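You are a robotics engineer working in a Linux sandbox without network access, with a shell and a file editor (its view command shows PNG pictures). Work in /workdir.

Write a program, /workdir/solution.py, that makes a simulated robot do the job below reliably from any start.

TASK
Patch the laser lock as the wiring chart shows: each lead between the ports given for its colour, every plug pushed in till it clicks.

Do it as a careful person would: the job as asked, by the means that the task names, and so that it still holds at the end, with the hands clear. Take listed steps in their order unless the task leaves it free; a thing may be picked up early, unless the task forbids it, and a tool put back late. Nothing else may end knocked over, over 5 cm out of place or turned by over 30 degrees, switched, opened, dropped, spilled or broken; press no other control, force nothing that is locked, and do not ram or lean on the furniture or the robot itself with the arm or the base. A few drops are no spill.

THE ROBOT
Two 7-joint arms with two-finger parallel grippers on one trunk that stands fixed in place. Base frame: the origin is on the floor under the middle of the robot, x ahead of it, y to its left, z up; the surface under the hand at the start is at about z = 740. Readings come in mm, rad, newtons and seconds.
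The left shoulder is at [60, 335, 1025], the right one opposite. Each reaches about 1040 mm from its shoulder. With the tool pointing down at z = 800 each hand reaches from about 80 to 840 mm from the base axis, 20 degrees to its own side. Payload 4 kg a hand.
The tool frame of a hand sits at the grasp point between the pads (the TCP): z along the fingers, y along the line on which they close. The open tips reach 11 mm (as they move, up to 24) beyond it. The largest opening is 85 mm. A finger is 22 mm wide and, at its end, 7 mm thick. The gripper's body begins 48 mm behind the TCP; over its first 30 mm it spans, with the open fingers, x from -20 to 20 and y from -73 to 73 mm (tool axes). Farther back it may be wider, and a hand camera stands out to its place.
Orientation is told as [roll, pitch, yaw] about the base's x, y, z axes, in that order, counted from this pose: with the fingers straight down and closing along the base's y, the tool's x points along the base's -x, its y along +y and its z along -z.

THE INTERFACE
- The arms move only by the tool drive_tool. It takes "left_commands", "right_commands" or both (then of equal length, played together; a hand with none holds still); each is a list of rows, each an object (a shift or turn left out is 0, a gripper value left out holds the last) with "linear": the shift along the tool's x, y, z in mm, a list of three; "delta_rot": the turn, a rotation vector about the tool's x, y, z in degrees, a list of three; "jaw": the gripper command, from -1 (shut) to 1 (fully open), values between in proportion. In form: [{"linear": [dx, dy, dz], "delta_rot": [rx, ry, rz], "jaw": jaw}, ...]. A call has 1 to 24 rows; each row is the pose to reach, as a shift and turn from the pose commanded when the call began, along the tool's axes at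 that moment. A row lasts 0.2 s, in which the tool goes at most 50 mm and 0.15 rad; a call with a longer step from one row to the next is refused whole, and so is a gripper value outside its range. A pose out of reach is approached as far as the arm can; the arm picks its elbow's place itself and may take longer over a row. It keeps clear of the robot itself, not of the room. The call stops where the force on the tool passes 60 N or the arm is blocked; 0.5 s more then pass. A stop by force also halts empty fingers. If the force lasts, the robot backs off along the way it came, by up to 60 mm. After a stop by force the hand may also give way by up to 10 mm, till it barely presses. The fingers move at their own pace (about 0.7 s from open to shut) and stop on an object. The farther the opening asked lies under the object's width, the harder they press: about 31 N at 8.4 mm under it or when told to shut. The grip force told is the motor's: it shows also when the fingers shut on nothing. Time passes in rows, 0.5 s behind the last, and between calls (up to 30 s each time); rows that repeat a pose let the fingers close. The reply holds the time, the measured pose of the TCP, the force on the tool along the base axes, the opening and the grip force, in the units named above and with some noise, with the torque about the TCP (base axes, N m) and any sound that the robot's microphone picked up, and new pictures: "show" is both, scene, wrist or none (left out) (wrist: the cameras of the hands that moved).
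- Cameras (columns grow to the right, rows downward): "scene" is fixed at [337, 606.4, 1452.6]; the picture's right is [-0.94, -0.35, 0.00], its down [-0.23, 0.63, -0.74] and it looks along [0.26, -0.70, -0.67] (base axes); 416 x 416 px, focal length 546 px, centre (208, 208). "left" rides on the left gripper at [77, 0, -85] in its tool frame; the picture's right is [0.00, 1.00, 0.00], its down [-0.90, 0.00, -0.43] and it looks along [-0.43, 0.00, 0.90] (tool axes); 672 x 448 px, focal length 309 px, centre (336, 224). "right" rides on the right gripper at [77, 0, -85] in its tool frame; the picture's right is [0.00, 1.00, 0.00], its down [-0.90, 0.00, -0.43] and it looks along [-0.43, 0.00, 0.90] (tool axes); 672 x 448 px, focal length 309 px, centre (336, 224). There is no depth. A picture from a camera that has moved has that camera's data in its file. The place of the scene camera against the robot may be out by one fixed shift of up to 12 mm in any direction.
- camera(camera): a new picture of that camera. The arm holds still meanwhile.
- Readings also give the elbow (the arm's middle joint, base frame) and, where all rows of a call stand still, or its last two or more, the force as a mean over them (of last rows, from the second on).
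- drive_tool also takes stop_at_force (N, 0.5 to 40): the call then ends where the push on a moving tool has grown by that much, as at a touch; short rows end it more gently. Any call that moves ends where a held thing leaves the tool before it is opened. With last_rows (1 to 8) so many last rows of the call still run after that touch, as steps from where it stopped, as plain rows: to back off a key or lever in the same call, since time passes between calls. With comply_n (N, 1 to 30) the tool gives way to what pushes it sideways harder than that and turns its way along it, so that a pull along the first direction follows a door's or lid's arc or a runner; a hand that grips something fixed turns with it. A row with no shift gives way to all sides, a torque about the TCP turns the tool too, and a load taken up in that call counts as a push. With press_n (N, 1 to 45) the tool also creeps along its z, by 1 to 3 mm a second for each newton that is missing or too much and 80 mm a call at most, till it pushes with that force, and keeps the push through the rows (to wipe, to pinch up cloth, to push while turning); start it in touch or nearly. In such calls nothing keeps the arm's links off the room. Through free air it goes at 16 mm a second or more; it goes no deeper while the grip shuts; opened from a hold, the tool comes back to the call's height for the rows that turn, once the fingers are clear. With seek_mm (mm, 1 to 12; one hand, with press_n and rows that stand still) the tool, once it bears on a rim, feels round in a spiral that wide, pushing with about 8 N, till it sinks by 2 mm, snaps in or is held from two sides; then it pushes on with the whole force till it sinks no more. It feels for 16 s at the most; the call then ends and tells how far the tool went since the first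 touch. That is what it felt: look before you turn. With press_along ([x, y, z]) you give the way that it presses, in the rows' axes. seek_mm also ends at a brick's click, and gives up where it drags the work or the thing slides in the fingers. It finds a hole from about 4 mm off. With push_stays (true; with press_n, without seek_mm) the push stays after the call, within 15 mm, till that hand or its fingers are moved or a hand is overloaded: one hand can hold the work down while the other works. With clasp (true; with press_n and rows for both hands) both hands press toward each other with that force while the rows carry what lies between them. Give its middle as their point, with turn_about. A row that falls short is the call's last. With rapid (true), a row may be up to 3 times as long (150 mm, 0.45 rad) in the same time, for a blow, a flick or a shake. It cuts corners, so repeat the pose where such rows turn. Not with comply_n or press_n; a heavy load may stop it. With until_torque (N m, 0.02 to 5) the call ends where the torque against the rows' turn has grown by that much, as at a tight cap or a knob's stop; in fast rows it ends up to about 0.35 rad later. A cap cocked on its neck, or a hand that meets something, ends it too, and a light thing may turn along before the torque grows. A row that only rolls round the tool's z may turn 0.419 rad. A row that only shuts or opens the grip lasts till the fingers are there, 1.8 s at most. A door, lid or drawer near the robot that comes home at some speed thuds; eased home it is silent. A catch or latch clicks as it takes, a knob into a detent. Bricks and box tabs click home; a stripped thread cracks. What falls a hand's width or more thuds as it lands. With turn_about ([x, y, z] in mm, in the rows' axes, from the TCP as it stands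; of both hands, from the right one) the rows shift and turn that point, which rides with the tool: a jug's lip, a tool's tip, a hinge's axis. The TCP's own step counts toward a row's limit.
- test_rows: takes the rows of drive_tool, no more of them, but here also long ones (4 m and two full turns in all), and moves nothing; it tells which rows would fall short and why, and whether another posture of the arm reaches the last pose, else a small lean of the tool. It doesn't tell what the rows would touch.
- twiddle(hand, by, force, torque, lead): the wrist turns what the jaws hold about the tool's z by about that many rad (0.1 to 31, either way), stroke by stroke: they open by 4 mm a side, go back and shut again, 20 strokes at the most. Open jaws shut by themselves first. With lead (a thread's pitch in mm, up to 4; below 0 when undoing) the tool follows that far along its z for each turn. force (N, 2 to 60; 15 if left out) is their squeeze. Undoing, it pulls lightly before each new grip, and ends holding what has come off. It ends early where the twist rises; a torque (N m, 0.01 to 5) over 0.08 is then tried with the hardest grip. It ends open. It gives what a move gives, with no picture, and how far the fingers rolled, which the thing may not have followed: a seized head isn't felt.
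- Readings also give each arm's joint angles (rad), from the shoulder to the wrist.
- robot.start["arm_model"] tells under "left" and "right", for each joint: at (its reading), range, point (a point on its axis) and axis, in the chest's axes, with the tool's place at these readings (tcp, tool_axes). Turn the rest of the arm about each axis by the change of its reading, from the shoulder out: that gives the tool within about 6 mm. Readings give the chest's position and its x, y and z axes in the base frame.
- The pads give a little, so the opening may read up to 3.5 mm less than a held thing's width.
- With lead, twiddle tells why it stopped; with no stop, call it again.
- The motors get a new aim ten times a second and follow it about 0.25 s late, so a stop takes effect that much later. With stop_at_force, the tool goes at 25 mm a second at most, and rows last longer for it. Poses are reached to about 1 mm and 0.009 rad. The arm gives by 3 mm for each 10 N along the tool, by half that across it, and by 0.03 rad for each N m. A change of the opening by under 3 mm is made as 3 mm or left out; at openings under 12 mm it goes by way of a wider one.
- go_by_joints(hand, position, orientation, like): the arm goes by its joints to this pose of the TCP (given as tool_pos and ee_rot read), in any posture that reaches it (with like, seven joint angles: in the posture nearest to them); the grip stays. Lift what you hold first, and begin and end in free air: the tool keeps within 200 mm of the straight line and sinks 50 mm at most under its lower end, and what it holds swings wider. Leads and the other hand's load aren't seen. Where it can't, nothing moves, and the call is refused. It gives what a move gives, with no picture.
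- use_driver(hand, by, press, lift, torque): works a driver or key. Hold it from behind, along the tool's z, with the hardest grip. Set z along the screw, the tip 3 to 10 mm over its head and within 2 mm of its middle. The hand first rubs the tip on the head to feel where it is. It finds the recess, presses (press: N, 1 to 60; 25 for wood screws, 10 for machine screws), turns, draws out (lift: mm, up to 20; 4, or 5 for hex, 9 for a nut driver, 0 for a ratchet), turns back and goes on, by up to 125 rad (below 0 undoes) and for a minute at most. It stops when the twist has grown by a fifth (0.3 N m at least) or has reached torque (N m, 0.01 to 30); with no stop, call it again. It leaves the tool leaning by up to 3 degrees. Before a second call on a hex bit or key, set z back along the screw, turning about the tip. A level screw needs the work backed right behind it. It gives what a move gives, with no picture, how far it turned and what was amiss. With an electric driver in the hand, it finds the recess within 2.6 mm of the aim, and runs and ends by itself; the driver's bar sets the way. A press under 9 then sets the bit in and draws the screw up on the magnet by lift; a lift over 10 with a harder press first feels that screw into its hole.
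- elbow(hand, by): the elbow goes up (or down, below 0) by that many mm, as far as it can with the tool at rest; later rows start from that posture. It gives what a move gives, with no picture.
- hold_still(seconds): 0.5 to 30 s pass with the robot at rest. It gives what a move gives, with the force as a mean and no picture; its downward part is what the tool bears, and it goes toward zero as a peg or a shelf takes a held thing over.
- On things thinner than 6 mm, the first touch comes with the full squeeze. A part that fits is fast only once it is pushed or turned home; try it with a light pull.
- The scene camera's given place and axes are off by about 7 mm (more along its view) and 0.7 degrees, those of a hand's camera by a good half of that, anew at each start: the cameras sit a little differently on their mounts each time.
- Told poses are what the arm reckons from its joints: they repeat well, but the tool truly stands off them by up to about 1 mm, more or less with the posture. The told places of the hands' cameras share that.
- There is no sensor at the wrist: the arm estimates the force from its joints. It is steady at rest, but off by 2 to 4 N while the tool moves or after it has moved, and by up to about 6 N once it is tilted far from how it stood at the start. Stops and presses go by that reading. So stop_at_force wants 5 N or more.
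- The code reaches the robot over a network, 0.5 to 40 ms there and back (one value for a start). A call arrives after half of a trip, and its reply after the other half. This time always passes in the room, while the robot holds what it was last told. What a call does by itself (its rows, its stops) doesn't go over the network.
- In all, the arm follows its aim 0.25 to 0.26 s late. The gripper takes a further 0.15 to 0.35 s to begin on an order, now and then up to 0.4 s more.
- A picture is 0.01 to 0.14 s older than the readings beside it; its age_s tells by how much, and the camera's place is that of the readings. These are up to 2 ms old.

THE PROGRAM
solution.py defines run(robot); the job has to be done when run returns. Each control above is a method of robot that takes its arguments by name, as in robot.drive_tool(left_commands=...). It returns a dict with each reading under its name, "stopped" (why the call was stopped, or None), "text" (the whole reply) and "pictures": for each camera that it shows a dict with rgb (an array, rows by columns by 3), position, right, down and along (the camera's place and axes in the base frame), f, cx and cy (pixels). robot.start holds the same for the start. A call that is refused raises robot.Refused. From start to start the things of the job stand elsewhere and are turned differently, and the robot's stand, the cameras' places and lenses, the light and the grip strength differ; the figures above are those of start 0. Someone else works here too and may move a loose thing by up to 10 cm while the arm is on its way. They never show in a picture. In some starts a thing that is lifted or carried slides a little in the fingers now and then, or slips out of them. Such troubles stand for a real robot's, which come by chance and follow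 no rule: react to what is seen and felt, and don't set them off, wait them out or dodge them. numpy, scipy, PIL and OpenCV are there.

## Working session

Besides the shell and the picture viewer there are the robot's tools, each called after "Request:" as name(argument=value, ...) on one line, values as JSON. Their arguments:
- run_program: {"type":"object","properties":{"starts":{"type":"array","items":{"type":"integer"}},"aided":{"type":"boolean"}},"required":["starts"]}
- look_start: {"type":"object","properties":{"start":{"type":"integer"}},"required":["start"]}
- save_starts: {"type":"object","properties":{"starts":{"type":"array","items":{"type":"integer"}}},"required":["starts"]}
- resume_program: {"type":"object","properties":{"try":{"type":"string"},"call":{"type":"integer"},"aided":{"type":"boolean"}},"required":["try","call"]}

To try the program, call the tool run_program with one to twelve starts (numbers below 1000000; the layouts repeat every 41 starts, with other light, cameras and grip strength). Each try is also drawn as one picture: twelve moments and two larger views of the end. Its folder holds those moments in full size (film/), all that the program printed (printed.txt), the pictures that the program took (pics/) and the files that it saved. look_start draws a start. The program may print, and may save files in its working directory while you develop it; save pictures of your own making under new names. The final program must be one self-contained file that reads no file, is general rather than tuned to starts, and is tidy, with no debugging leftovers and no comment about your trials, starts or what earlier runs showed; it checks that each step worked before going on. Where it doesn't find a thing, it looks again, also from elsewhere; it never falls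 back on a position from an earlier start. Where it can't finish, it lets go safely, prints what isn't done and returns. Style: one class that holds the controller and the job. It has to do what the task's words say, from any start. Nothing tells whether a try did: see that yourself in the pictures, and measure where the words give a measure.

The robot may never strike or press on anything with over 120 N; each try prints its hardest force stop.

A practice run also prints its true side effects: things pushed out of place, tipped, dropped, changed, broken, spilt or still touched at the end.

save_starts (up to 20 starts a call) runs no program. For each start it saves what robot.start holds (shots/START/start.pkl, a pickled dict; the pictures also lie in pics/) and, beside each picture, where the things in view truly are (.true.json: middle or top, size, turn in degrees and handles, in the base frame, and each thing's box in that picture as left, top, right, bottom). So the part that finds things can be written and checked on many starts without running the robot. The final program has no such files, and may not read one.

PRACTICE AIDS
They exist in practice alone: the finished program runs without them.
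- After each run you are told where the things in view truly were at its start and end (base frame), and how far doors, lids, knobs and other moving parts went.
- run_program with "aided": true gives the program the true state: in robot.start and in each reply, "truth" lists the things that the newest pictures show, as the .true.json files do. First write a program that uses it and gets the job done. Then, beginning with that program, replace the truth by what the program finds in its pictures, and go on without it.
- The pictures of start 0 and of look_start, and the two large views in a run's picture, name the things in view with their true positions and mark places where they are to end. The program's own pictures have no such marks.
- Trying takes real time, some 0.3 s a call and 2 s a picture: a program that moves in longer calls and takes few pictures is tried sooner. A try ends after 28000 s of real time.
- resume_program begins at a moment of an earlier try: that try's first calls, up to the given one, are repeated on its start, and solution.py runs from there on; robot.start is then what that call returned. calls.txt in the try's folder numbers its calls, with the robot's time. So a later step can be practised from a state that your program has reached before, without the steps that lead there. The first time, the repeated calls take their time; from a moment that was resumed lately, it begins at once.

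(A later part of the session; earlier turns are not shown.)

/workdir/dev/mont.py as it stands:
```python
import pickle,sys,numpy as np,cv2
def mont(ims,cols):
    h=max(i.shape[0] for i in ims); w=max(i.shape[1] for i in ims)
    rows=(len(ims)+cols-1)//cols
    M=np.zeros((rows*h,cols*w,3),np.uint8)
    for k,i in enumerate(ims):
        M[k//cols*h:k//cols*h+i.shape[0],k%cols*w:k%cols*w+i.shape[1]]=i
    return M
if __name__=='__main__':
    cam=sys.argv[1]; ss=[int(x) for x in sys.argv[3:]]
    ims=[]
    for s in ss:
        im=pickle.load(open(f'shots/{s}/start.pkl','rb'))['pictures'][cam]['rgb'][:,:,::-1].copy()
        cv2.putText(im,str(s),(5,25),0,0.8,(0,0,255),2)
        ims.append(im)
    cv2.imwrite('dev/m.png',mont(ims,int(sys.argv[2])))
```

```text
truly, at the start (base frame, mm): yellow patch lead middle [417.0, 135.0, 743.0]; yellow plug middle [531.0, 149.0, 746.0], turned -97.0 degrees; yellow plug middle [520.0, 85.0, 746.0], turned -101.0 degrees; blue patch lead middle [371.0, 232.0, 743.0]; blue plug middle [473.0, 296.0, 746.0], turned -66.0 degrees; blue plug middle [478.0, 233.0, 746.0], turned -74.0 degrees; green patch lead middle [343.0, -72.0, 744.0]; green plug middle [457.0, -47.0, 746.0], turned -88.0 degrees; green plug middle [447.0, -111.0, 746.0], turned -93.0 degrees; red patch lead middle [416.0, -50.0, 743.0]; red plug middle [513.0, 11.0, 746.0], turned -76.0 degrees; red plug middle [531.0, -53.0, 746.0], turned -75.0 degrees; heat shield middle [590.0, 485.0, 797.0], turned -90.0 degrees; steel nozzle middle [465.0, 460.0, 762.0], turned -90.0 degrees; lock chassis middle [672.0, 38.0, 790.0], turned -88.0 degrees; coil spacer middle [630.0, -337.0, 779.0], turned -90.0 degrees
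truly, at the end (base frame, mm): yellow patch lead middle [417.0, 135.0, 743.0]; yellow plug middle [531.0, 149.0, 746.0], turned -97.0 degrees; blue patch lead middle [371.0, 232.0, 743.0]; blue plug middle [473.0, 296.0, 746.0], turned -66.0 degrees; blue plug middle [478.0, 233.0, 746.0], turned -74.0 degrees; green patch lead middle [343.0, -72.0, 744.0]; green plug middle [457.0, -47.0, 746.0], turned -88.0 degrees; green plug middle [447.0, -111.0, 746.0], turned -93.0 degrees; red patch lead middle [416.0, -50.0, 743.0]; red plug middle [513.0, 11.0, 746.0], turned -76.0 degrees; red plug middle [531.0, -53.0, 746.0], turned -75.0 degrees; steel nozzle middle [465.0, 460.0, 762.0], turned -90.0 degrees; gasket peg middle [445.0, 540.0, 751.0], turned -90.0 degrees; heat shield middle [590.0, 485.0, 797.0], turned -90.0 degrees; trap coil middle [500.0, -380.0, 749.0], turned -86.0 degrees; coil base middle [530.0, -575.0, 792.0], turned -90.0 degrees
left joints allow a turn about the tool's z of: [2.094, -3.84]"] [0.616, 0.494, -0.396, 2.149, 1.578, 0.747, 0.845]
move left [530. 138. 835.] -> [529.9, 137.2, 835.2] [0.004, -0.612, 0.52] F [0.4, 0.2, -1.6] w 85.0 t 38.8
["left joints allow a turn about the tool's z of: [2.269, -6.109]"] [0.508, 0.695, -0.318, 1.918, 1.262, 0.831, 0.85]
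move left [530. 138. 835.] -> [529.7, 137.3, 835.6] [0.0, -0.609, -0.524] F [0.4, -0.9, -1.0] w 85.0 t 41.3
["left joints allow a turn about the tool's z of: [2.618, -4.887]"] [-0.063, 0.623, -0.515, 2.21, 2.564, 0.279, 0.853]
move left [565. 138. 885.] -> [564.2, 137.8, 884.7] [-0.002, -0.176, -0.002] F [0.4, 0.1, 0.2] w 85.0 t 44.2
["left joints allow a turn about the tool's z of: [3.316, -3.491]"] [0.871, 0.684, 0.77, 1.625, 2.595, -0.878, 0.066]
move left [545. 188. 930.] -> [544.6, 187.6, 930.0] [-0.002, -0.007, 0.002] F [0.1, 0.7, -0.8] w 85.0 t 45.2
["left joints allow a turn about the tool's z of: [3.142, -3.665]"] [0.749, 0.646, 0.785, 1.503, 2.665, -1.187, 0.112]
move left [585.6 142.3 875. ] -> [585.7, 142.1, 875.2] [-0.005, -0.002, -0.122] F [-1.4, 0.3, 0.4] w 23.0 t 46.8
["left joints allow a turn about the tool's z of: [3.142, -3.491]"] [0.707, 0.808, 0.696, 1.36, 2.604, -1.161, 0.171]
move left [524.1 149.9 875. ] -> [524.0, 150.0, 875.4] [-0.002, -0.21, -0.122] F [0.8, 0.0, -0.9] w 23.0 t 48.0
move left [524.1 149.9 800. ] -> [523.9, 150.1, 799.9] [0.0, -0.21, -0.122] F [1.5, 0.5, -0.6] w 23.0 t 48.9
["left joints allow a turn about the tool's z of: [3.142, -3.84]"] [0.895, 0.752, 0.745, 1.895, 2.288, -0.592, 0.48]
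move left [524.1 149.9 875. ] -> [523.4, 149.7, 875.2] [-0.003, -0.211, -0.121] F [1.3, 0.5, -0.9] w 23.0 t 49.9
move left [523.2 318.4 875. ] -> [522.5, 318.7, 875.4] [-0.003, -0.002, 0.422] F [0.0, -1.9, 1.6] w 23.0 t 51.4
["left joints allow a turn about the tool's z of: [3.316, -3.665]"] [0.635, 0.721, 0.998, 1.735, 2.456, -1.075, 0.175]
move left [466.6 293.2 875. ] -> [466.4, 293.6, 875.3] [-0.002, -0.208, 0.424] F [0.8, 0.6, -0.2] w 23.0 t 52.4
move left [466.6 293.2 800. ] -> [466.4, 292.9, 800.4] [-0.002, -0.208, 0.422] F [0.3, 0.1, 0.3] w 23.0 t 53.4
["left joints allow a turn about the tool's z of: [3.491, -3.665]"] [0.782, 0.675, 0.862, 2.171, 2.171, -0.483, 0.36]
move left [466.6 293.2 875. ] -> [466.3, 293.6, 874.9] [-0.006, -0.208, 0.422] F [0.3, 0.1, -1.8] w 23.0 t 54.3
move left [ 380.  450. 1050.] -> [379.7, 450.1, 1050.2] [-0.002, 0.0, 0.002] F [1.4, -1.4, -1.1] w 23.0 t 56.5

start 16: the program ran to its end; ended at 54 s after 51 calls; force stops 0; side effects: none; picture: runs/008_start16/film.png
truly, at the start (base frame, mm): yellow patch lead middle [318.0, 10.0, 743.0]; yellow plug middle [417.0, 68.0, 746.0], turned -76.0 degrees; yellow plug middle [432.0, 4.0, 746.0], turned -76.0 degrees; blue patch lead middle [275.0, 181.0, 743.0]; blue plug middle [389.0, 187.0, 746.0], turned -104.0 degrees; blue plug middle [374.0, 123.0, 746.0], turned -104.0 degrees; green patch lead middle [246.0, -137.0, 743.0]; green plug middle [344.0, -78.0, 746.0], turned -79.0 degrees; green plug middle [360.0, -143.0, 746.0], turned -77.0 degrees; red patch lead middle [318.0, -78.0, 744.0]; red plug middle [430.0, -51.0, 746.0], turned -93.0 degrees; red plug middle [425.0, -117.0, 746.0], turned -92.0 degrees; lock chassis middle [569.0, 9.0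, 790.0], turned -91.0 degrees; coil spacer middle [530.0, -387.0, 779.0], turned -90.0 degrees; coil spacer middle [530.0, -435.0, 779.0], turned -90.0 degrees; wiring chart middle [778.0, -12.0, 898.0], turned -92.0 degrees
truly, at the end (base frame, mm): yellow patch lead middle [318.0, 10.0, 743.0]; yellow plug middle [417.0, 68.0, 746.0], turned -76.0 degrees; yellow plug middle [432.0, 4.0, 746.0], turned -76.0 degrees; blue patch lead middle [275.0, 181.0, 743.0]; blue plug middle [389.0, 187.0, 746.0], turned -104.0 degrees; blue plug middle [374.0, 123.0, 746.0], turned -104.0 degrees; green patch lead middle [246.0, -137.0, 743.0]; green plug middle [344.0, -78.0, 746.0], turned -79.0 degrees; green plug middle [360.0, -143.0, 746.0], turned -77.0 degrees; red patch lead middle [318.0, -78.0, 744.0]; red plug middle [430.0, -51.0, 746.0], turned -93.0 degrees; red plug middle [425.0, -117.0, 746.0], turned -92.0 degrees; heat shield middle [490.0, 435.0, 797.0], turned -90.0 degrees; steel nozzle middle [365.0, 410.0, 762.0], turned -90.0 degrees; nozzle gasket middle [345.0, 490.0, 759.0], turned -90.0 degrees; trap coil middle [400.0, -429.0, 749.0], turned -86.0 degrees
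nts allow a turn about the tool's z of: [2.094, 0.0]"] [-1.232, -0.63, -2.1, 2.213, 0.473, 0.206, 1.62]
move left [427. 109. 835.] -> [427.2, 109.2, 835.0] [-0.002, -0.609, 0.52] F [0.1, -1.4, 0.2] w 85.3 t 36.5
["left joints allow a turn about the tool's z of: [2.269, -1.396]"] [-1.714, -0.719, -2.389, 2.073, 0.347, 0.384, 1.459]
move left [427. 109. 835.] -> [426.4, 108.2, 834.8] [-0.003, -0.611, -0.52] F [0.0, 0.4, 1.8] w 85.3 t 39.6
["left joints allow a turn about the tool's z of: [1.396, -6.109]"] [-1.953, -0.681, -2.14, 2.459, 0.969, -0.716, 2.122]
move left [462. 109. 885.] -> [461.3, 108.8, 884.8] [0.0, -0.171, 0.0] F [1.2, 0.1, 1.3] w 85.3 t 42.7
["left joints allow a turn about the tool's z of: [3.316, -3.665]"] [-1.902, -0.707, -2.004, 1.847, 2.372, -0.915, 0.204]
move left [442. 159. 930.] -> [441.8, 158.8, 930.0] [-0.005, -0.004, -0.002] F [1.1, -1.9, -1.2] w 85.3 t 43.6
["left joints allow a turn about the tool's z of: [3.316, -3.84]"] [-2.025, -0.63, -1.97, 1.759, 2.508, -1.183, 0.243]
move left [470.4  81.3 875. ] -> [470.0, 80.7, 874.5] [0.0, 0.003, 0.243] F [-0.7, 0.1, 0.7] w 23.5 t 45.2
["left joints allow a turn about the tool's z of: [3.665, -3.316]"] [-2.011, -0.843, -2.019, 1.62, 2.339, -1.21, -0.075]
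move left [410.2  66.3 875. ] -> [410.2, 66.7, 874.9] [0.0, -0.208, 0.245] F [1.3, -0.8, -2.2] w 23.5 t 46.2
move left [410.2  66.3 800. ] -> [410.3, 66.7, 799.7] [0.003, -0.206, 0.244] F [1.2, 0.4, 1.1] w 23.5 t 47.2
["left joints allow a turn about the tool's z of: [3.84, -3.142]"] [-1.735, -0.883, -2.049, 1.967, 2.168, -0.756, -0.058]
move left [410.2  66.3 875. ] -> [410.7, 66.0, 875.0] [0.0, -0.206, 0.244] F [0.9, 0.2, -0.8] w 23.5 t 48.1
move left [442.4 173.7 875. ] -> [442.3, 173.2, 874.7] [-0.002, 0.0, -0.248] F [-0.5, 0.9, -0.7] w 23.5 t 49.6
["left joints allow a turn about the tool's z of: [2.967, -4.014]"] [-2.124, -0.672, -2.096, 1.854, 2.459, -1.028, 0.562]
move left [382.2 188.7 875. ] -> [382.1, 188.8, 875.6] [-0.002, -0.213, -0.25] F [0.6, 0.1, -0.1] w 23.5 t 50.5
move left [382.2 188.7 800. ] -> [382.4, 188.1, 799.9] [0.002, -0.208, -0.252] F [-0.5, -0.8, 0.6] w 23.5 t 51.4
["left joints allow a turn about the tool's z of: [2.967, -4.189]"] [-2.086, -0.637, -2.204, 2.328, 1.868, -0.517, 1.145]
move left [382.2 188.7 875. ] -> [382.1, 188.3, 875.5] [-0.002, -0.21, -0.25] F [-0.4, -0.1, -1.2] w 23.5 t 52.4
move left [ 380.  450. 1050.] -> [380.2, 449.4, 1050.1] [-0.002, -0.002, -0.005] F [1.1, -2.1, 0.2] w 23.5 t 54.5

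start 23: the program ran to its end; ended at 52 s after 51 calls; force stops 0; side effects: none; picture: runs/008_start23/film.png
truly, at the start (base frame, mm): yellow patch lead middle [267.0, -47.0, 743.0]; yellow plug middle [381.0, -53.0, 746.0], turned -109.0 degrees; yellow plug middle [359.0, -115.0, 746.0], turned -107.0 degrees; blue patch lead middle [282.0, 172.0, 743.0]; blue plug middle [387.0, 218.0, 746.0], turned -83.0 degrees; blue plug middle [395.0, 153.0, 746.0], turned -83.0 degrees; green patch lead middle [326.0, -251.0, 743.0]; green plug middle [439.0, -269.0, 746.0], turned -116.0 degrees; green plug middle [410.0, -328.0, 746.0], turned -116.0 degrees; red patch lead middle [322.0, -114.0, 744.0]; red plug middle [435.0, -98.0, 746.0], turned -96.0 degrees; red plug middle [425.0, -164.0, 746.0], turned -100.0 degrees; lock chassis middle [578.0, -112.0, 790.0], turned -91.0 degrees; wiring chart middle [781.0, -55.0, 898.0], turned -90.0 degrees; coil spacer middle [530.0, -437.0, 779.0], turned -90.0 degrees; coil spacer middle [530.0, -485.0, 779.0], turned -90.0 degrees
truly, at the end (base frame, mm): yellow patch lead middle [267.0, -47.0, 743.0]; yellow plug middle [381.0, -53.0, 746.0], turned -109.0 degrees; yellow plug middle [359.0, -115.0, 746.0], turned -107.0 degrees; blue patch lead middle [282.0, 172.0, 743.0]; blue plug middle [387.0, 218.0, 746.0], turned -83.0 degrees; blue plug middle [395.0, 153.0, 746.0], turned -83.0 degrees; green patch lead middle [326.0, -251.0, 743.0]; green plug middle [439.0, -269.0, 746.0], turned -116.0 degrees; green plug middle [410.0, -328.0, 746.0], turned -116.0 degrees; red patch lead middle [322.0, -114.0, 744.0]; red plug middle [435.0, -98.0, 746.0], turned -96.0 degrees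; red plug middle [425.0, -164.0, 746.0], turned -100.0 degrees; heat shield middle [490.0, 385.0, 797.0], turned -90.0 degrees; steel nozzle middle [365.0, 360.0, 762.0], turned -90.0 degrees; gasket peg middle [345.0, 440.0, 751.0], turned -90.0 degrees; strontium slug middle [435.0, 688.0, 771.0], turned -90.0 degrees
t 33.1
["left joints allow a turn about the tool's z of: [2.094, -4.014]"] [0.833, 0.74, -0.733, 1.827, 1.393, 1.225, 0.84]
move left [436. -12. 835.] -> [435.4, -12.3, 834.6] [-0.002, -0.606, 0.529] F [2.4, 0.8, 0.1] w 85.0 t 34.7
["left joints allow a turn about the tool's z of: [2.443, -4.712]"] [0.7, 0.864, -0.642, 1.693, 1.19, 1.239, 0.684]
move left [436. -12. 835.] -> [435.4, -11.9, 834.8] [0.003, -0.613, -0.529] F [1.3, 2.5, -2.1] w 85.0 t 37.1
["left joints allow a turn about the tool's z of: [3.316, -4.712]"] [0.337, 0.698, -0.719, 2.196, 1.997, 0.649, 1.0]
move left [471. -12. 885.] -> [470.1, -12.5, 885.1] [-0.003, -0.171, -0.003] F [-0.1, -0.8, -0.3] w 85.0 t 39.1
["left joints allow a turn about the tool's z of: [1.571, -6.283]"] [0.244, 0.794, -0.909, 1.566, 0.864, 1.08, 1.747]
move left [451.  38. 930.] -> [450.5, 37.3, 930.6] [-0.003, -0.003, 0.0] F [0.5, -1.6, -1.3] w 85.0 t 40.2
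["left joints allow a turn about the tool's z of: [1.396, -6.283]"] [0.07, 0.752, -1.028, 1.52, 0.668, 1.244, 1.948]
move left [433.  -70.9 875. ] -> [432.7, -71.4, 875.2] [0.0, 0.0, -0.333] F [-0.3, 1.3, 0.4] w 24.1 t 41.7
["left joints allow a turn about the tool's z of: [1.047, -6.283]"] [0.344, 0.941, -0.993, 1.358, 0.791, 1.258, 2.098]
move left [374.4 -50.7 875. ] -> [374.4, -50.4, 876.0] [0.004, -0.214, -0.333] F [1.0, -0.5, -2.9] w 24.1 t 42.7
move left [374.4 -50.7 800. ] -> [373.5, -50.7, 799.6] [0.003, -0.209, -0.331] F [2.2, -0.6, 0.4] w 24.1 t 43.6
["left joints allow a turn about the tool's z of: [1.571, -6.283]"] [0.433, 0.848, -0.836, 1.84, 1.115, 0.829, 1.59]
move left [374.4 -50.7 875. ] -> [374.5, -51.1, 875.5] [0.002, -0.209, -0.331] F [0.9, 0.1, -1.0] w 24.1 t 44.6
move left [441.6 224.7 875. ] -> [440.8, 224.5, 875.5] [-0.002, 0.002, 0.119] F [1.0, -1.8, -1.7] w 24.1 t 46.8
["left joints allow a turn about the tool's z of: [1.396, -6.283]"] [-0.419, 0.677, -1.045, 1.908, 0.707, 0.983, 2.07]
move left [380.1 217.1 875. ] -> [379.7, 217.5, 875.5] [0.002, -0.211, 0.12] F [3.1, -1.6, -0.7] w 24.1 t 47.8
move left [380.1 217.1 800. ] -> [380.0, 216.8, 799.9] [0.0, -0.204, 0.12] F [0.4, -0.5, 1.6] w 24.1 t 48.8
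["left joints allow a turn about the tool's z of: [1.92, -6.283]"] [-0.049, 0.562, -0.646, 2.349, 1.276, 0.466, 1.328]
move left [380.1 217.1 875. ] -> [379.7, 216.9, 875.4] [0.0, -0.208, 0.121] F [2.6, 0.6, -1.9] w 24.1 t 49.9
move left [ 380.  450. 1050.] -> [380.7, 449.4, 1050.3] [-0.004, -0.005, 0.004] F [0.1, -0.8, -1.0] w 24.1 t 52.1

start 27: the program ran to its end; ended at 54 s after 51 calls; force stops 0; side effects: none; picture: runs/008_start27/film.png
truly, at the start (base frame, mm): yellow patch lead middle [293.0, 69.0, 744.0]; yellow plug middle [386.0, 134.0, 746.0], turned -68.0 degrees; yellow plug middle [407.0, 74.0, 746.0], turned -71.0 degrees; blue patch lead middle [301.0, 212.0, 743.0]; blue plug middle [400.0, 269.0, 746.0], turned -77.0 degrees; blue plug middle [415.0, 205.0, 746.0], turned -77.0 degrees; green patch lead middle [242.0, -133.0, 743.0]; green plug middle [352.0, -102.0, 746.0], turned -91.0 degrees; green plug middle [351.0, -168.0, 746.0], turned -91.0 degrees; red patch lead middle [281.0, 32.0, 744.0]; red plug middle [392.0, 15.0, 747.0], turned -115.0 degrees; red plug middle [367.0, -46.0, 746.0], turned -118.0 degrees; heat shield middle [490.0, 485.0, 797.0], turned -90.0 degrees; steel nozzle middle [365.0, 460.0, 762.0], turned -90.0 degrees; lock chassis middle [569.0, 93.0, 790.0], turned -90.0 degrees; gasket peg middle [345.0, 540.0, 751.0], turned -90.0 degrees
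truly, at the end (base frame, mm): yellow plug middle [386.0, 134.0, 746.0], turned -68.0 degrees; blue patch lead middle [301.0, 212.0, 743.0]; blue plug middle [400.0, 269.0, 746.0], turned -77.0 degrees; blue plug middle [415.0, 205.0, 746.0], turned -77.0 degrees; green patch lead middle [242.0, -133.0, 743.0]; green plug middle [352.0, -102.0, 746.0], turned -91.0 degrees; green plug middle [351.0, -168.0, 746.0], turned -91.0 degrees; red plug middle [367.0, -46.0, 746.0], turned -118.0 degrees; heat shield middle [490.0, 485.0, 797.0], turned -90.0 degrees; steel nozzle middle [365.0, 460.0, 762.0], turned -90.0 degrees; gasket peg middle [345.0, 540.0, 751.0], turned -90.0 degrees; coil spacer middle [530.0, -433.0, 779.0], turned -90.0 degrees; trap coil middle [400.0, -380.0, 749.0], turned -86.0 degrees; coil spacer middle [530.0, -385.0, 779.0], turned -90.0 degrees; coil base middle [430.0, -575.0, 792.0], turned -90.0 degrees; coil spacer middle [530.0, -337.0, 779.0], turned -90.0 degrees
t the tool's z of: [4.712, -0.349]"] [-1.223, -0.581, -1.936, 2.44, -0.972, -0.033, -3.082]
move left [427. 193. 835.] -> [426.7, 193.5, 835.1] [-0.002, -0.609, 0.523] F [0.1, 2.1, 0.3] w 85.1 t 37.0
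["left joints allow a turn about the tool's z of: [5.585, -1.745]"] [-1.948, -0.599, -2.525, 2.285, -2.047, -0.269, -2.279]
move left [427. 193. 835.] -> [428.5, 192.3, 835.5] [-0.002, -0.609, -0.11] F [0.4, 0.0, -1.8] w 85.1 t 39.5
["left joints allow a turn about the tool's z of: [4.887, -1.745]"] [-1.747, -1.152, -1.511, 2.532, -1.913, 1.119, -1.682]
move left [462. 193. 885.] -> [459.7, 206.4, 885.3] [0.01, -0.169, 0.408] F [-1.0, 0.0, -1.0] w 85.1 t 41.3
["left joints allow a turn about the tool's z of: [6.283, -0.349]"] [-1.923, -1.072, -1.454, 1.939, -1.11, 1.33, -2.813]
move left [442. 243. 930.] -> [422.5, 243.8, 931.2] [0.005, 0.002, 0.409] F [0.1, 0.5, 0.4] w 85.1 t 42.3
["left joints allow a turn about the tool's z of: [6.283, -0.524]"] [-2.035, -0.934, -1.426, 1.89, -0.918, 1.492, -2.744]
move left [437.  154.6 875. ] -> [449.7, 169.2, 879.6] [0.004, 0.001, 0.752] F [-0.2, 0.5, 0.0] w 23.3 t 44.0
["left joints allow a turn about the tool's z of: [6.283, 0.0]"] [-2.087, -1.496, -1.056, 1.815, -1.349, 2.049, -3.056]
move left [379.5 131.4 875. ] -> [440.9, 163.9, 879.2] [0.003, -0.03, 0.752] F [0.9, 1.2, 0.4] w 23.3 t 44.7
move left [379.5 131.4 800. ] -> [432.8, 158.9, 824.5] [-0.007, -0.028, 0.744] F [-0.2, 1.2, -0.2] w 23.3 t 45.6
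["left joints allow a turn about the tool's z of: [6.283, 0.0]"] [-2.026, -1.646, -1.058, 1.936, -1.463, 2.049, -3.058]
move left [379.5 131.4 875. ] -> [442.6, 168.5, 899.1] [-0.009, -0.026, 0.741] F [-1.6, 1.2, -1.0] w 23.3 t 46.6
move left [453.6 281.4 875. ] -> [457.7, 333.6, 876.0] [-0.035, 0.178, 0.579] F [-0.1, -0.6, -0.2] w 23.3 t 48.1
["left joints allow a turn about the tool's z of: [6.283, -0.524]"] [-2.501, -1.196, -1.445, 1.768, -1.11, 1.78, -2.557]
move left [393.2 267.4 875. ] -> [406.6, 299.6, 886.3] [-0.037, -0.039, 0.588] F [0.5, 1.5, 0.2] w 23.3 t 49.1
move left [393.2 267.4 800. ] -> [396.5, 290.2, 812.0] [-0.031, -0.033, 0.588] F [-1.2, 2.0, 0.6] w 23.3 t 50.0
["left joints allow a turn about the tool's z of: [6.283, -0.698]"] [-2.194, -1.302, -1.382, 2.201, -1.29, 1.555, -2.452]
move left [393.2 267.4 875. ] -> [407.0, 300.0, 886.3] [-0.033, -0.035, 0.588] F [-0.8, 0.5, 0.3] w 23.3 t 50.9
move left [ 380.  450. 1050.] -> [352.7, 487.1, 1047.5] [-0.073, 0.164, 0.354] F [0.3, 1.0, 0.7] w 23.3 t 53.6

start 30: the program ran to its end; ended at 50 s after 48 calls; force stops 0; side effects: none; picture: runs/008_start30/film.png
truly, at the start (base frame, mm): yellow patch lead middle [335.0, 117.0, 743.0]; yellow plug middle [437.0, 169.0, 746.0], turned -79.0 degrees; yellow plug middle [449.0, 105.0, 746.0], turned -79.0 degrees; blue patch lead middle [469.0, 379.0, 743.0]; blue plug middle [571.0, 432.0, 746.0], turned -79.0 degrees; blue plug middle [583.0, 367.0, 746.0], turned -79.0 degrees; green patch lead middle [365.0, -128.0, 744.0]; green plug middle [480.0, -125.0, 746.0], turned -106.0 degrees; green plug middle [462.0, -189.0, 746.0], turned -107.0 degrees; red patch lead middle [360.0, -49.0, 744.0]; red plug middle [448.0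, 24.0, 746.0], turned -66.0 degrees; red plug middle [474.0, -36.0, 746.0], turned -72.0 degrees; heat shield middle [540.0, 535.0, 797.0], turned -90.0 degrees; coil spacer middle [580.0, -287.0, 779.0], turned -90.0 degrees; steel nozzle middle [415.0, 510.0, 762.0], turned -90.0 degrees; lock chassis middle [626.0, 60.0, 790.0], turned -88.0 degrees
truly, at the end (base frame, mm): yellow patch lead middle [335.0, 117.0, 743.0]; yellow plug middle [437.0, 169.0, 746.0], turned -79.0 degrees; yellow plug middle [449.0, 105.0, 746.0], turned -79.0 degrees; blue patch lead middle [469.0, 379.0, 743.0]; blue plug middle [583.0, 367.0, 746.0], turned -79.0 degrees; green patch lead middle [365.0, -128.0, 744.0]; green plug middle [480.0, -125.0, 746.0], turned -106.0 degrees; green plug middle [462.0, -189.0, 746.0], turned -107.0 degrees; red patch lead middle [360.0, -49.0, 744.0]; red plug middle [448.0, 24.0, 746.0], turned -66.0 degrees; red plug middle [474.0, -36.0, 746.0], turned -72.0 degrees; coil base middle [480.0, -525.0, 792.0], turned -90.0 degrees; trap coil middle [450.0, -330.0, 749.0], turned -86.0 degrees; coil spacer middle [580.0, -383.0, 779.0], turned -90.0 degrees; science cell middle [335.0, -640.0, 768.0], turned -90.0 degrees; coil spacer middle [580.0, -335.0, 779.0], turned -90.0 degrees
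 t 24.6
["right joints allow a turn about the tool's z of: [3.665, -2.269]"] [1.232, 0.56, 0.194, 1.934, 1.627, 0.843, 0.723]
move right [ 380. -450. 1050.] -> [379.8, -449.4, 1050.8] [-0.002, 0.0, 0.002] F [1.6, -0.5, 0.1] w 84.8 t 29.5
move left [429.  80. 900.] -> [428.6, 80.7, 900.5] [-0.002, -0.733, 0.0] F [0.7, 2.0, 1.3] w 85.2 t 33.6
["left joints allow a turn about the tool's z of: [6.283, 0.0]"] [1.813, 0.63, 1.169, 2.33, -1.265, 0.031, -2.768]
move left [484. 160. 835.] -> [429.0, 79.6, 900.4] [0.002, -0.735, -0.002] F [1.3, 0.1, 1.3] w 85.2 t 34.4
["left joints allow a turn about the tool's z of: [6.283, 0.0]"] [1.824, 0.644, 1.183, 2.327, -1.265, 0.045, -2.773]
move left [484. 160. 835.] -> [428.9, 79.8, 900.2] [0.136, -0.668, -1.131] F [1.0, 0.7, 2.2] w 85.2 t 37.2
["left joints allow a turn about the tool's z of: [6.283, -1.92]"] [-0.192, 0.417, -0.707, 2.358, 0.368, -0.155, -2.826]
move left [519. 160. 885.] -> [453.2, 62.0, 954.1] [0.065, -0.283, -0.539] F [1.4, -0.2, 1.0] w 85.2 t 39.2
["left joints allow a turn about the tool's z of: [6.283, -0.873]"] [1.121, 0.344, 0.607, 1.861, -0.183, 0.719, -3.056]
move left [499. 210. 930.] -> [454.1, 115.6, 999.6] [0.059, -0.11, -0.525] F [0.5, -0.2, 0.1] w 85.2 t 40.1
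["left joints allow a turn about the tool's z of: [6.283, -1.047]"] [1.049, 0.337, 0.695, 1.682, -0.192, 1.084, -2.934]
move left [491.  179.5 875. ] -> [439.4, 93.7, 942.0] [0.038, -0.121, -0.335] F [0.1, 0.2, -0.2] w 24.1 t 41.6
["left joints allow a turn about the tool's z of: [6.283, -0.698]"] [1.206, 0.447, 0.853, 1.799, -0.351, 0.946, -3.039]
move left [430.1 167.7 875. ] -> [381.4, 113.2, 935.3] [0.039, -0.33, -0.344] F [0.5, 0.0, 1.8] w 24.1 t 42.8
move left [430.1 167.7 800. ] -> [390.0, 113.3, 861.0] [0.04, -0.326, -0.344] F [0.0, -0.3, 1.5] w 24.1 t 44.0
["left joints allow a turn about the tool's z of: [6.283, -0.873]"] [1.353, 0.426, 0.862, 2.276, -0.67, 0.328, -2.78]
move left [430.1 167.7 875. ] -> [381.3, 114.2, 935.1] [0.04, -0.326, -0.344] F [-0.7, 0.4, 1.3] w 24.1 t 44.9
move left [625.  442.5 875. ] -> [685.3, 254.0, 971.6] [0.038, -0.119, -0.332] F [0.1, 0.7, 3.1] w 24.1 t 47.4
["left joints allow a turn about the tool's z of: [6.283, -0.524]"] [0.492, 0.834, 0.876, 1.04, -0.639, 1.382, -2.574]
move left [564.1 430.7 875. ] -> [626.4, 273.7, 964.6] [0.042, -0.33, -0.346] F [0.0, -1.0, 0.2] w 24.1 t 48.5
move left [ 380.  450. 1050.] -> [456.4, 383.4, 1120.1] [0.061, -0.108, -0.531] F [0.4, 0.3, 0.8] w 24.1 t 50.4

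start 31: the program ran to its end; ended at 55 s after 51 calls; force stops 0; side effects: none; picture: runs/008_start31/film.png
truly, at the start (base frame, mm): yellow patch lead middle [405.0, -101.0, 743.0]; yellow plug middle [498.0, -35.0, 746.0], turned -72.0 degrees; yellow plug middle [519.0, -97.0, 746.0], turned -72.0 degrees; blue patch lead middle [355.0, 80.0, 743.0]; blue plug middle [455.0, 136.0, 746.0], turned -77.0 degrees; blue plug middle [469.0, 71.0, 746.0], turned -77.0 degrees; green patch lead middle [440.0, -415.0, 743.0]; green plug middle [521.0, -334.0, 746.0], turned -62.0 degrees; green plug middle [552.0, -392.0, 746.0], turned -62.0 degrees; red patch lead middle [400.0, -206.0, 743.0]; red plug middle [495.0, -142.0, 746.0], turned -73.0 degrees; red plug middle [514.0, -205.0, 746.0], turned -73.0 degrees; coil spacer middle [630.0, -487.0, 779.0], turned -90.0 degrees; lock chassis middle [675.0, -64.0, 790.0], turned -88.0 degrees; trap coil middle [500.0, -529.0, 749.0], turned -86.0 degrees; coil spacer middle [630.0, -535.0, 779.0], turned -90.0 degrees
truly, at the end (base frame, mm): yellow patch lead middle [405.0, -101.0, 743.0]; yellow plug middle [498.0, -35.0, 746.0], turned -72.0 degrees; yellow plug middle [519.0, -97.0, 746.0], turned -72.0 degrees; blue patch lead middle [355.0, 80.0, 743.0]; blue plug middle [455.0, 136.0, 746.0], turned -77.0 degrees; blue plug middle [469.0, 71.0, 746.0], turned -77.0 degrees; green patch lead middle [440.0, -415.0, 743.0]; green plug middle [521.0, -334.0, 746.0], turned -62.0 degrees; green plug middle [552.0, -392.0, 746.0], turned -62.0 degrees; red patch lead middle [400.0, -206.0, 743.0]; red plug middle [495.0, -142.0, 746.0], turned -73.0 degrees; red plug middle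 [514.0, -205.0, 746.0], turned -73.0 degrees; nozzle gasket middle [445.0, 390.0, 759.0], turned -90.0 degrees; gasket peg middle [445.0, 390.0, 751.0], turned -90.0 degrees; steel nozzle middle [465.0, 310.0, 762.0], turned -90.0 degrees; trap coil middle [500.0, -529.0, 749.0], turned -86.0 degrees

["left joints allow a turn about the tool's z of: [2.094, -4.014]"] [0.6, 0.705, -0.682, 1.861, 1.489, 1.044, 0.974]
move left [533.  36. 835.] -> [533.5, 35.4, 835.4] [0.004, -0.611, 0.522] F [-1.5, -0.2, -0.7] w 85.1 t 37.5
["left joints allow a turn about the tool's z of: [2.094, -5.76]"] [0.524, 0.869, -0.588, 1.639, 1.253, 1.14, 0.878]
move left [533.  36. 835.] -> [532.1, 35.5, 834.9] [-0.002, -0.609, -0.525] F [-2.1, -0.4, -1.1] w 85.1 t 39.8
["left joints allow a turn about the tool's z of: [2.967, -5.236]"] [0.115, 0.723, -0.651, 2.058, 2.002, 0.435, 1.262]
move left [568.  36. 885.] -> [567.7, 35.8, 884.6] [0.0, -0.166, 0.0] F [0.1, 0.7, -1.0] w 85.1 t 42.0
["left joints allow a turn about the tool's z of: [1.222, -6.283]"] [0.173, 0.836, -0.768, 1.375, 0.754, 1.084, 2.066]
move left [548.  86. 930.] -> [547.6, 85.0, 930.7] [-0.002, 0.0, -0.002] F [0.4, -0.1, -0.8] w 85.1 t 43.1
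["left joints allow a turn about the tool's z of: [1.047, -6.283]"] [0.04, 0.806, -0.855, 1.29, 0.599, 1.302, 2.253]
move left [550.3 -18.  875. ] -> [549.8, -18.4, 874.9] [0.0, 0.004, 0.312] F [0.0, -0.8, -0.8] w 23.7 t 44.7
["left joints allow a turn about the tool's z of: [1.396, -5.76]"] [0.307, 0.948, -0.716, 1.119, 0.588, 1.271, 1.857]
move left [491.3 -37.2 875. ] -> [491.4, -36.3, 875.3] [-0.002, -0.213, 0.316] F [-0.4, 0.3, 0.6] w 23.7 t 45.6
move left [491.3 -37.2 800. ] -> [491.4, -37.9, 800.1] [-0.001, -0.21, 0.314] F [-1.0, 0.2, 0.3] w 23.7 t 46.5
["left joints allow a turn about the tool's z of: [1.745, -5.934]"] [0.497, 0.892, -0.553, 1.491, 0.805, 0.923, 1.449]
move left [491.3 -37.2 875. ] -> [490.8, -37.5, 875.3] [-0.001, -0.208, 0.314] F [-0.4, -0.5, 0.3] w 23.7 t 47.5
move left [508.6 148.4 875. ] -> [508.5, 148.2, 875.1] [-0.004, 0.0, 0.225] F [-0.6, 0.2, -0.7] w 23.7 t 49.2
["left joints allow a turn about the tool's z of: [1.396, -6.283]"] [-0.084, 0.731, -0.777, 1.613, 0.571, 1.035, 2.053]
move left [448.2 134.4 875. ] -> [447.7, 133.7, 875.5] [-0.002, -0.209, 0.229] F [-1.0, -0.2, 0.3] w 23.7 t 50.2
move left [448.2 134.4 800. ] -> [447.9, 134.1, 799.7] [0.0, -0.206, 0.228] F [-0.2, 0.7, -0.9] w 23.7 t 51.1
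["left joints allow a turn about the tool's z of: [1.745, -6.283]"] [0.206, 0.658, -0.517, 2.023, 0.93, 0.586, 1.499]
move left [448.2 134.4 875. ] -> [447.3, 134.4, 875.3] [-0.002, -0.208, 0.228] F [-0.1, 0.8, -0.4] w 23.7 t 52.1
move left [ 380.  450. 1050.] -> [380.3, 449.6, 1050.2] [-0.005, -0.002, -0.002] F [0.1, 0.2, -0.1] w 23.7 t 54.6

start 19: the program ran to its end; ended at 57 s after 51 calls; force stops 0; side effects: none; picture: runs/008_start19/film.png
truly, at the start (base frame, mm): yellow patch lead middle [268.0, -14.0, 743.0]; yellow plug middle [372.0, 33.0, 746.0], turned -82.0 degrees; yellow plug middle [381.0, -32.0, 746.0], turned -82.0 degrees; blue patch lead middle [327.0, 176.0, 743.0]; blue plug middle [441.0, 178.0, 746.0], turned -106.0 degrees; blue plug middle [423.0, 114.0, 746.0], turned -106.0 degrees; green patch lead middle [286.0, -203.0, 743.0]; green plug middle [400.0, -199.0, 747.0], turned -105.0 degrees; green plug middle [383.0, -263.0, 746.0], turned -105.0 degrees; red patch lead middle [296.0, -173.0, 745.0]; red plug middle [366.0, -89.0, 746.0], turned -64.0 degrees; red plug middle [413.0, -145.0, 746.0], turned -59.0 degrees; coil spacer middle [530.0, -437.0, 779.0], turned -90.0 degrees; coil spacer middle [530.0, -485.0, 779.0], turned -90.0 degrees; trap coil middle [400.0, -479.0, 749.0], turned -86.0 degrees; coil spacer middle [530.0, -533.0, 779.0], turned -90.0 degrees
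truly, at the end (base frame, mm): yellow patch lead middle [268.0, -14.0, 743.0]; yellow plug middle [372.0, 33.0, 746.0], turned -82.0 degrees; yellow plug middle [381.0, -32.0, 746.0], turned -82.0 degrees; blue patch lead middle [327.0, 176.0, 743.0]; blue plug middle [441.0, 178.0, 746.0], turned -106.0 degrees; blue plug middle [423.0, 114.0, 746.0], turned -106.0 degrees; green patch lead middle [286.0, -203.0, 743.0]; green plug middle [400.0, -199.0, 747.0], turned -105.0 degrees; green plug middle [383.0, -263.0, 746.0], turned -105.0 degrees; red patch lead middle [296.0, -173.0, 745.0]; red plug middle [366.0, -89.0, 746.0], turned -64.0 degrees; red plug middle [413.0, -145.0, 746.0], turned -59.0 degrees; heat shield middle [490.0, 385.0, 797.0], turned -90.0 degrees; nozzle gasket middle [345.0, 440.0, 759.0], turned -90.0 degrees; steel nozzle middle [365.0, 360.0, 762.0], turned -90.0 degrees; trap coil middle [400.0, -479.0, 749.0], turned -86.0 degrees
"left joints allow a turn about the tool's z of: [2.269, -3.84]"] [0.675, 0.71, -0.88, 2.012, 1.466, 1.257, 0.745]
move left [436.  45. 835.] -> [435.7, 45.1, 834.4] [0.002, -0.613, 0.52] F [2.0, -1.8, 1.2] w 85.2 t 38.2
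["left joints allow a turn about the tool's z of: [2.443, -4.887]"] [0.546, 0.841, -0.761, 1.871, 1.297, 1.248, 0.593]
move left [436.  45. 835.] -> [434.7, 45.2, 835.0] [0.002, -0.608, -0.526] F [-0.7, -0.3, 0.0] w 85.2 t 40.6
["left joints allow a turn about the tool's z of: [3.142, -4.712]"] [0.115, 0.709, -0.852, 2.316, 2.101, 0.696, 0.997]
move left [471.  45. 885.] -> [470.6, 45.1, 885.5] [-0.002, -0.173, -0.002] F [0.2, -0.6, -0.1] w 85.2 t 42.7
["left joints allow a turn about the tool's z of: [1.571, -6.283]"] [0.075, 0.761, -0.993, 1.7, 0.904, 1.044, 1.756]
move left [451.  95. 930.] -> [450.5, 94.6, 930.7] [-0.002, -0.002, -0.005] F [1.4, -0.5, -1.3] w 85.2 t 43.9
["left joints allow a turn about the tool's z of: [1.396, -6.283]"] [-0.112, 0.733, -1.122, 1.63, 0.695, 1.227, 1.991]
move left [426.5  40.7 875. ] -> [426.0, 40.4, 874.4] [-0.002, -0.003, 0.138] F [0.6, 0.3, 0.4] w 23.2 t 45.6
["left joints allow a turn about the tool's z of: [1.745, -6.283]"] [0.084, 0.791, -0.995, 1.676, 0.74, 1.093, 1.698]
move left [365.1  32.  875. ] -> [364.4, 32.5, 875.0] [-0.003, -0.209, 0.141] F [2.3, 0.5, -0.9] w 23.2 t 46.8
move left [365.1  32.  800. ] -> [364.6, 32.3, 799.9] [-0.003, -0.208, 0.141] F [0.6, -0.2, 1.3] w 23.2 t 47.8
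["left joints allow a turn about the tool's z of: [2.094, -6.283]"] [0.41, 0.723, -0.716, 2.014, 1.058, 0.747, 1.155]
move left [365.1  32.  875. ] -> [364.7, 32.3, 874.9] [-0.005, -0.208, 0.141] F [1.0, -0.7, 0.0] w 23.2 t 48.8
move left [493.9 162.8 875. ] -> [493.6, 162.1, 875.5] [0.003, 0.002, -0.279] F [0.8, 0.5, 0.3] w 23.2 t 51.1
["left joints allow a turn about the tool's z of: [1.047, -6.283]"] [-0.248, 0.834, -1.079, 1.672, 0.803, 1.147, 2.363]
move left [434.3 179.9 875. ] -> [433.2, 179.4, 875.7] [0.003, -0.214, -0.285] F [1.0, -0.5, 0.7] w 23.2 t 52.1
move left [434.3 179.9 800. ] -> [434.9, 180.2, 800.0] [0.002, -0.211, -0.285] F [0.5, 0.3, 0.4] w 23.2 t 53.8
["left joints allow a turn about the tool's z of: [1.222, -6.283]"] [-0.213, 0.726, -0.874, 2.173, 1.262, 0.604, 1.836]
move left [434.3 179.9 875. ] -> [434.4, 180.7, 875.3] [0.002, -0.213, -0.285] F [0.1, 0.2, -1.0] w 23.2 t 54.8
move left [ 380.  450. 1050.] -> [381.0, 450.2, 1050.3] [-0.005, 0.0, -0.002] F [1.2, -0.2, -0.3] w 23.2 t 57.2
```

```bash
cd /workdir; python3 - <<'E'
import pickle,glob,cv2,sys,numpy as np
sys.path.insert(0,'dev')
from mont import mont
ims=[]
for f in sorted(glob.glob('runs/008_*/D.pkl')):
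    D=pickle.load(open(f,'rb'))
    im=[d for d in D if d['tag']=='chart'][0]['pic']['rgb'][::-1,::-1,::-1][130:448,100:572].copy()
    cv2.putText(im,f.split('/')[1],(5,20),0,0.6,(0,0,255),2); ims.append(im)
cv2.imwrite('dev/m1.png',mont(ims,4))
E
for s in 27 30 3; do echo; grep -A1 "move right" runs/008_start$s/printed.txt | grep -v "^--" | sed -e 's/\["right joints allow a turn about the tool.s z of: /   /' -e 's/ F \[.*//' | paste -sd' ' | sed 's/move right/\n/g' | cut -c1-170 | head -12; done
```

```text
 [420.   0. 940.] -> [420.6, -0.6, 940.2] [0.003, -0.731, -0.007]    [2.967, -1.92]"] [1.504, 0.422, 0.496, 2.063, 0.967, 0.538, 1.243] 
 [372.  73. 900.] -> [372.6, 72.6, 900.0] [0.004, -0.732, -0.005]    [1.047, -2.094]"] [1.6, 0.586, 0.414, 1.934, 0.89, 0.621, 1.131] 
 [427.  -7. 835.] -> [427.5, -6.5, 835.4] [0.0, -0.609, 0.522]    [6.283, -1.745]"] [1.531, 0.742, 1.011, 2.295, 1.019, -0.492, 1.7] 
 [427.  -7. 835.] -> [427.4, -6.6, 834.9] [-0.002, -0.613, -0.525]    [1.745, -2.269]"] [1.375, 0.75, 0.436, 1.794, 0.503, 0.712, 1.175] 
 [462.  -7. 885.] -> [461.6, -7.0, 885.3] [-0.002, -0.173, 0.003]    [6.283, -1.396]"] [0.675, 0.569, -0.106, 1.653, 0.244, 0.812, 2.225] 
 [442. -57. 930.] -> [442.9, -57.2, 929.4] [-0.002, -0.002, -0.003]    [6.283, -1.571]"] [0.511, 0.497, -0.161, 1.6, 0.091, 1.049, 2.44] 
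 [ 407. -103.  875.] -> [407.4, -103.9, 875.0] [0.0, 0.0, -0.017]    [6.283, -1.571]"] [0.456, 0.469, -0.164, 1.868, 0.103, 0.812, 2.45] 
 [ 345.  -101.9  875. ] -> [345.3, -102.8, 876.0] [0.0, -0.215, -0.019] 
 [ 345.  -101.9  800. ] -> [345.6, -102.3, 800.1] [-0.003, -0.211, -0.017]    [6.283, -1.92]"] [0.873, 0.497, 0.094, 2.264, 0.438, 0.262, 1.913] 
 [ 345.  -101.9  875. ] -> [345.5, -102.3, 875.2] [0.0, -0.213, -0.018] 
 [441.8  -8.2 875. ] -> [442.7, -8.3, 874.5] [0.0, 0.0, -0.436]    [5.934, -1.92]"] [0.667, 0.621, -0.047, 1.571, 0.033, 0.949, 1.979] 


 [420.   0. 940.] -> [420.6, 0.1, 939.8] [0.002, -0.736, -0.004]    [5.061, -2.094]"] [1.121, 0.403, -0.017, 2.049, 1.182, 0.726, 1.059] 
 [429.  40. 900.] -> [428.8, 40.3, 899.3] [0.0, -0.736, -0.004]    [4.363, -2.094]"] [1.154, 0.552, -0.009, 1.962, 1.232, 0.717, 0.967] 
 [484. -40. 835.] -> [483.6, -39.7, 835.0] [0.002, -0.614, 0.522]    [4.538, -2.967]"] [0.428, 0.585, -0.286, 2.206, 2.435, 0.326, 0.653] 
 [484. -40. 835.] -> [483.6, -39.5, 834.8] [0.0, -0.614, -0.524]    [5.76, -2.269]"] [0.906, 0.726, -0.068, 1.778, 0.958, 0.843, 0.927] 
 [519. -40. 885.] -> [519.0, -39.4, 885.9] [0.004, -0.173, -0.002]    [6.283, -1.222]"] [0.243, 0.702, -0.628, 1.553, 0.634, 0.946, 2.049] 
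 [499. -90. 930.] -> [498.8, -90.1, 930.7] [0.007, -0.002, 0.0]    [6.283, -1.222]"] [0.066, 0.665, -0.737, 1.48, 0.463, 1.169, 2.265] 
 [ 532.9 -140.2  875. ] -> [532.6, -140.1, 874.7] [-0.002, 0.0, -0.281]    [6.283, -1.396]"] [0.016, 0.733, -0.625, 1.52, 0.471, 1.044, 2.101] 
 [ 473.3 -123.1  875. ] -> [472.7, -123.0, 875.0] [0.002, -0.209, -0.281] 
 [ 473.3 -123.1  800. ] -> [472.8, -122.6, 800.5] [0.0, -0.207, -0.281]    [6.283, -1.745]"] [0.307, 0.665, -0.375, 1.929, 0.759, 0.579, 1.625] 
 [ 473.3 -123.1  875. ] -> [473.1, -122.7, 874.8] [0.002, -0.207, -0.281] 
 [498.2  46.4 875. ] -> [498.4, 46.6, 875.3] [0.0, 0.002, 0.42]    [6.283, -0.698]"] [0.36, 0.906, -0.742, 1.227, 0.6, 1.227, 2.459] 


 [420.   0. 940.] -> [420.0, -0.3, 940.4] [0.0, -0.733, -0.002]    [4.189, -2.094]"] [0.871, 0.428, -0.349, 2.04, 1.267, 0.857, 1.002] 
 [370.  10. 900.] -> [369.0, 10.2, 900.4] [0.0, -0.735, 0.0]    [3.84, -2.269]"] [1.009, 0.508, -0.36, 2.112, 1.333, 0.911, 0.756] 
 [425. -70. 835.] -> [425.2, -70.8, 835.2] [0.0, -0.609, 0.522]    [4.363, -3.142]"] [0.276, 0.569, -0.534, 2.4, 2.388, 0.524, 0.67] 
 [425. -70. 835.] -> [424.7, -70.3, 834.8] [0.0, -0.609, -0.522]    [4.712, -2.443]"] [0.728, 0.695, -0.424, 1.97, 1.168, 0.988, 0.637] 
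 [460. -70. 885.] -> [459.8, -70.0, 885.7] [0.005, -0.176, 0.002]    [6.283, -1.571]"] [-0.005, 0.737, -1.042, 1.784, 0.925, 1.018, 1.737] 
 [ 440. -120.  930.] -> [440.3, -119.9, 931.0] [0.004, -0.002, -0.004]    [6.283, -1.571]"] [-0.201, 0.716, -1.176, 1.702, 0.703, 1.211, 1.984] 
 [ 413.  -187.5  875. ] -> [412.7, -187.8, 875.5] [-0.002, 0.002, -0.19]    [6.283, -1.745]"] [-0.349, 0.684, -1.108, 1.953, 0.744, 0.99, 1.833] 
 [ 352.1 -175.7  875. ] -> [352.2, -175.5, 875.2] [0.002, -0.206, -0.194] 
 [ 352.1 -175.7  800. ] -> [353.1, -175.6, 800.8] [0.002, -0.206, -0.194]    [6.283, -2.094]"] [0.082, 0.585, -0.724, 2.346, 1.265, 0.562, 1.08] 
 [ 352.1 -175.7  875. ] -> [351.9, -176.0, 875.6] [0.004, -0.208, -0.192] 
 [447.6 -44.6 875. ] -> [447.7, -44.8, 874.9] [-0.002, 0.007, 0.231]    [6.283, -1.222]"] [0.042, 0.862, -1.068, 1.609, 0.801, 1.175, 2.075] 
```

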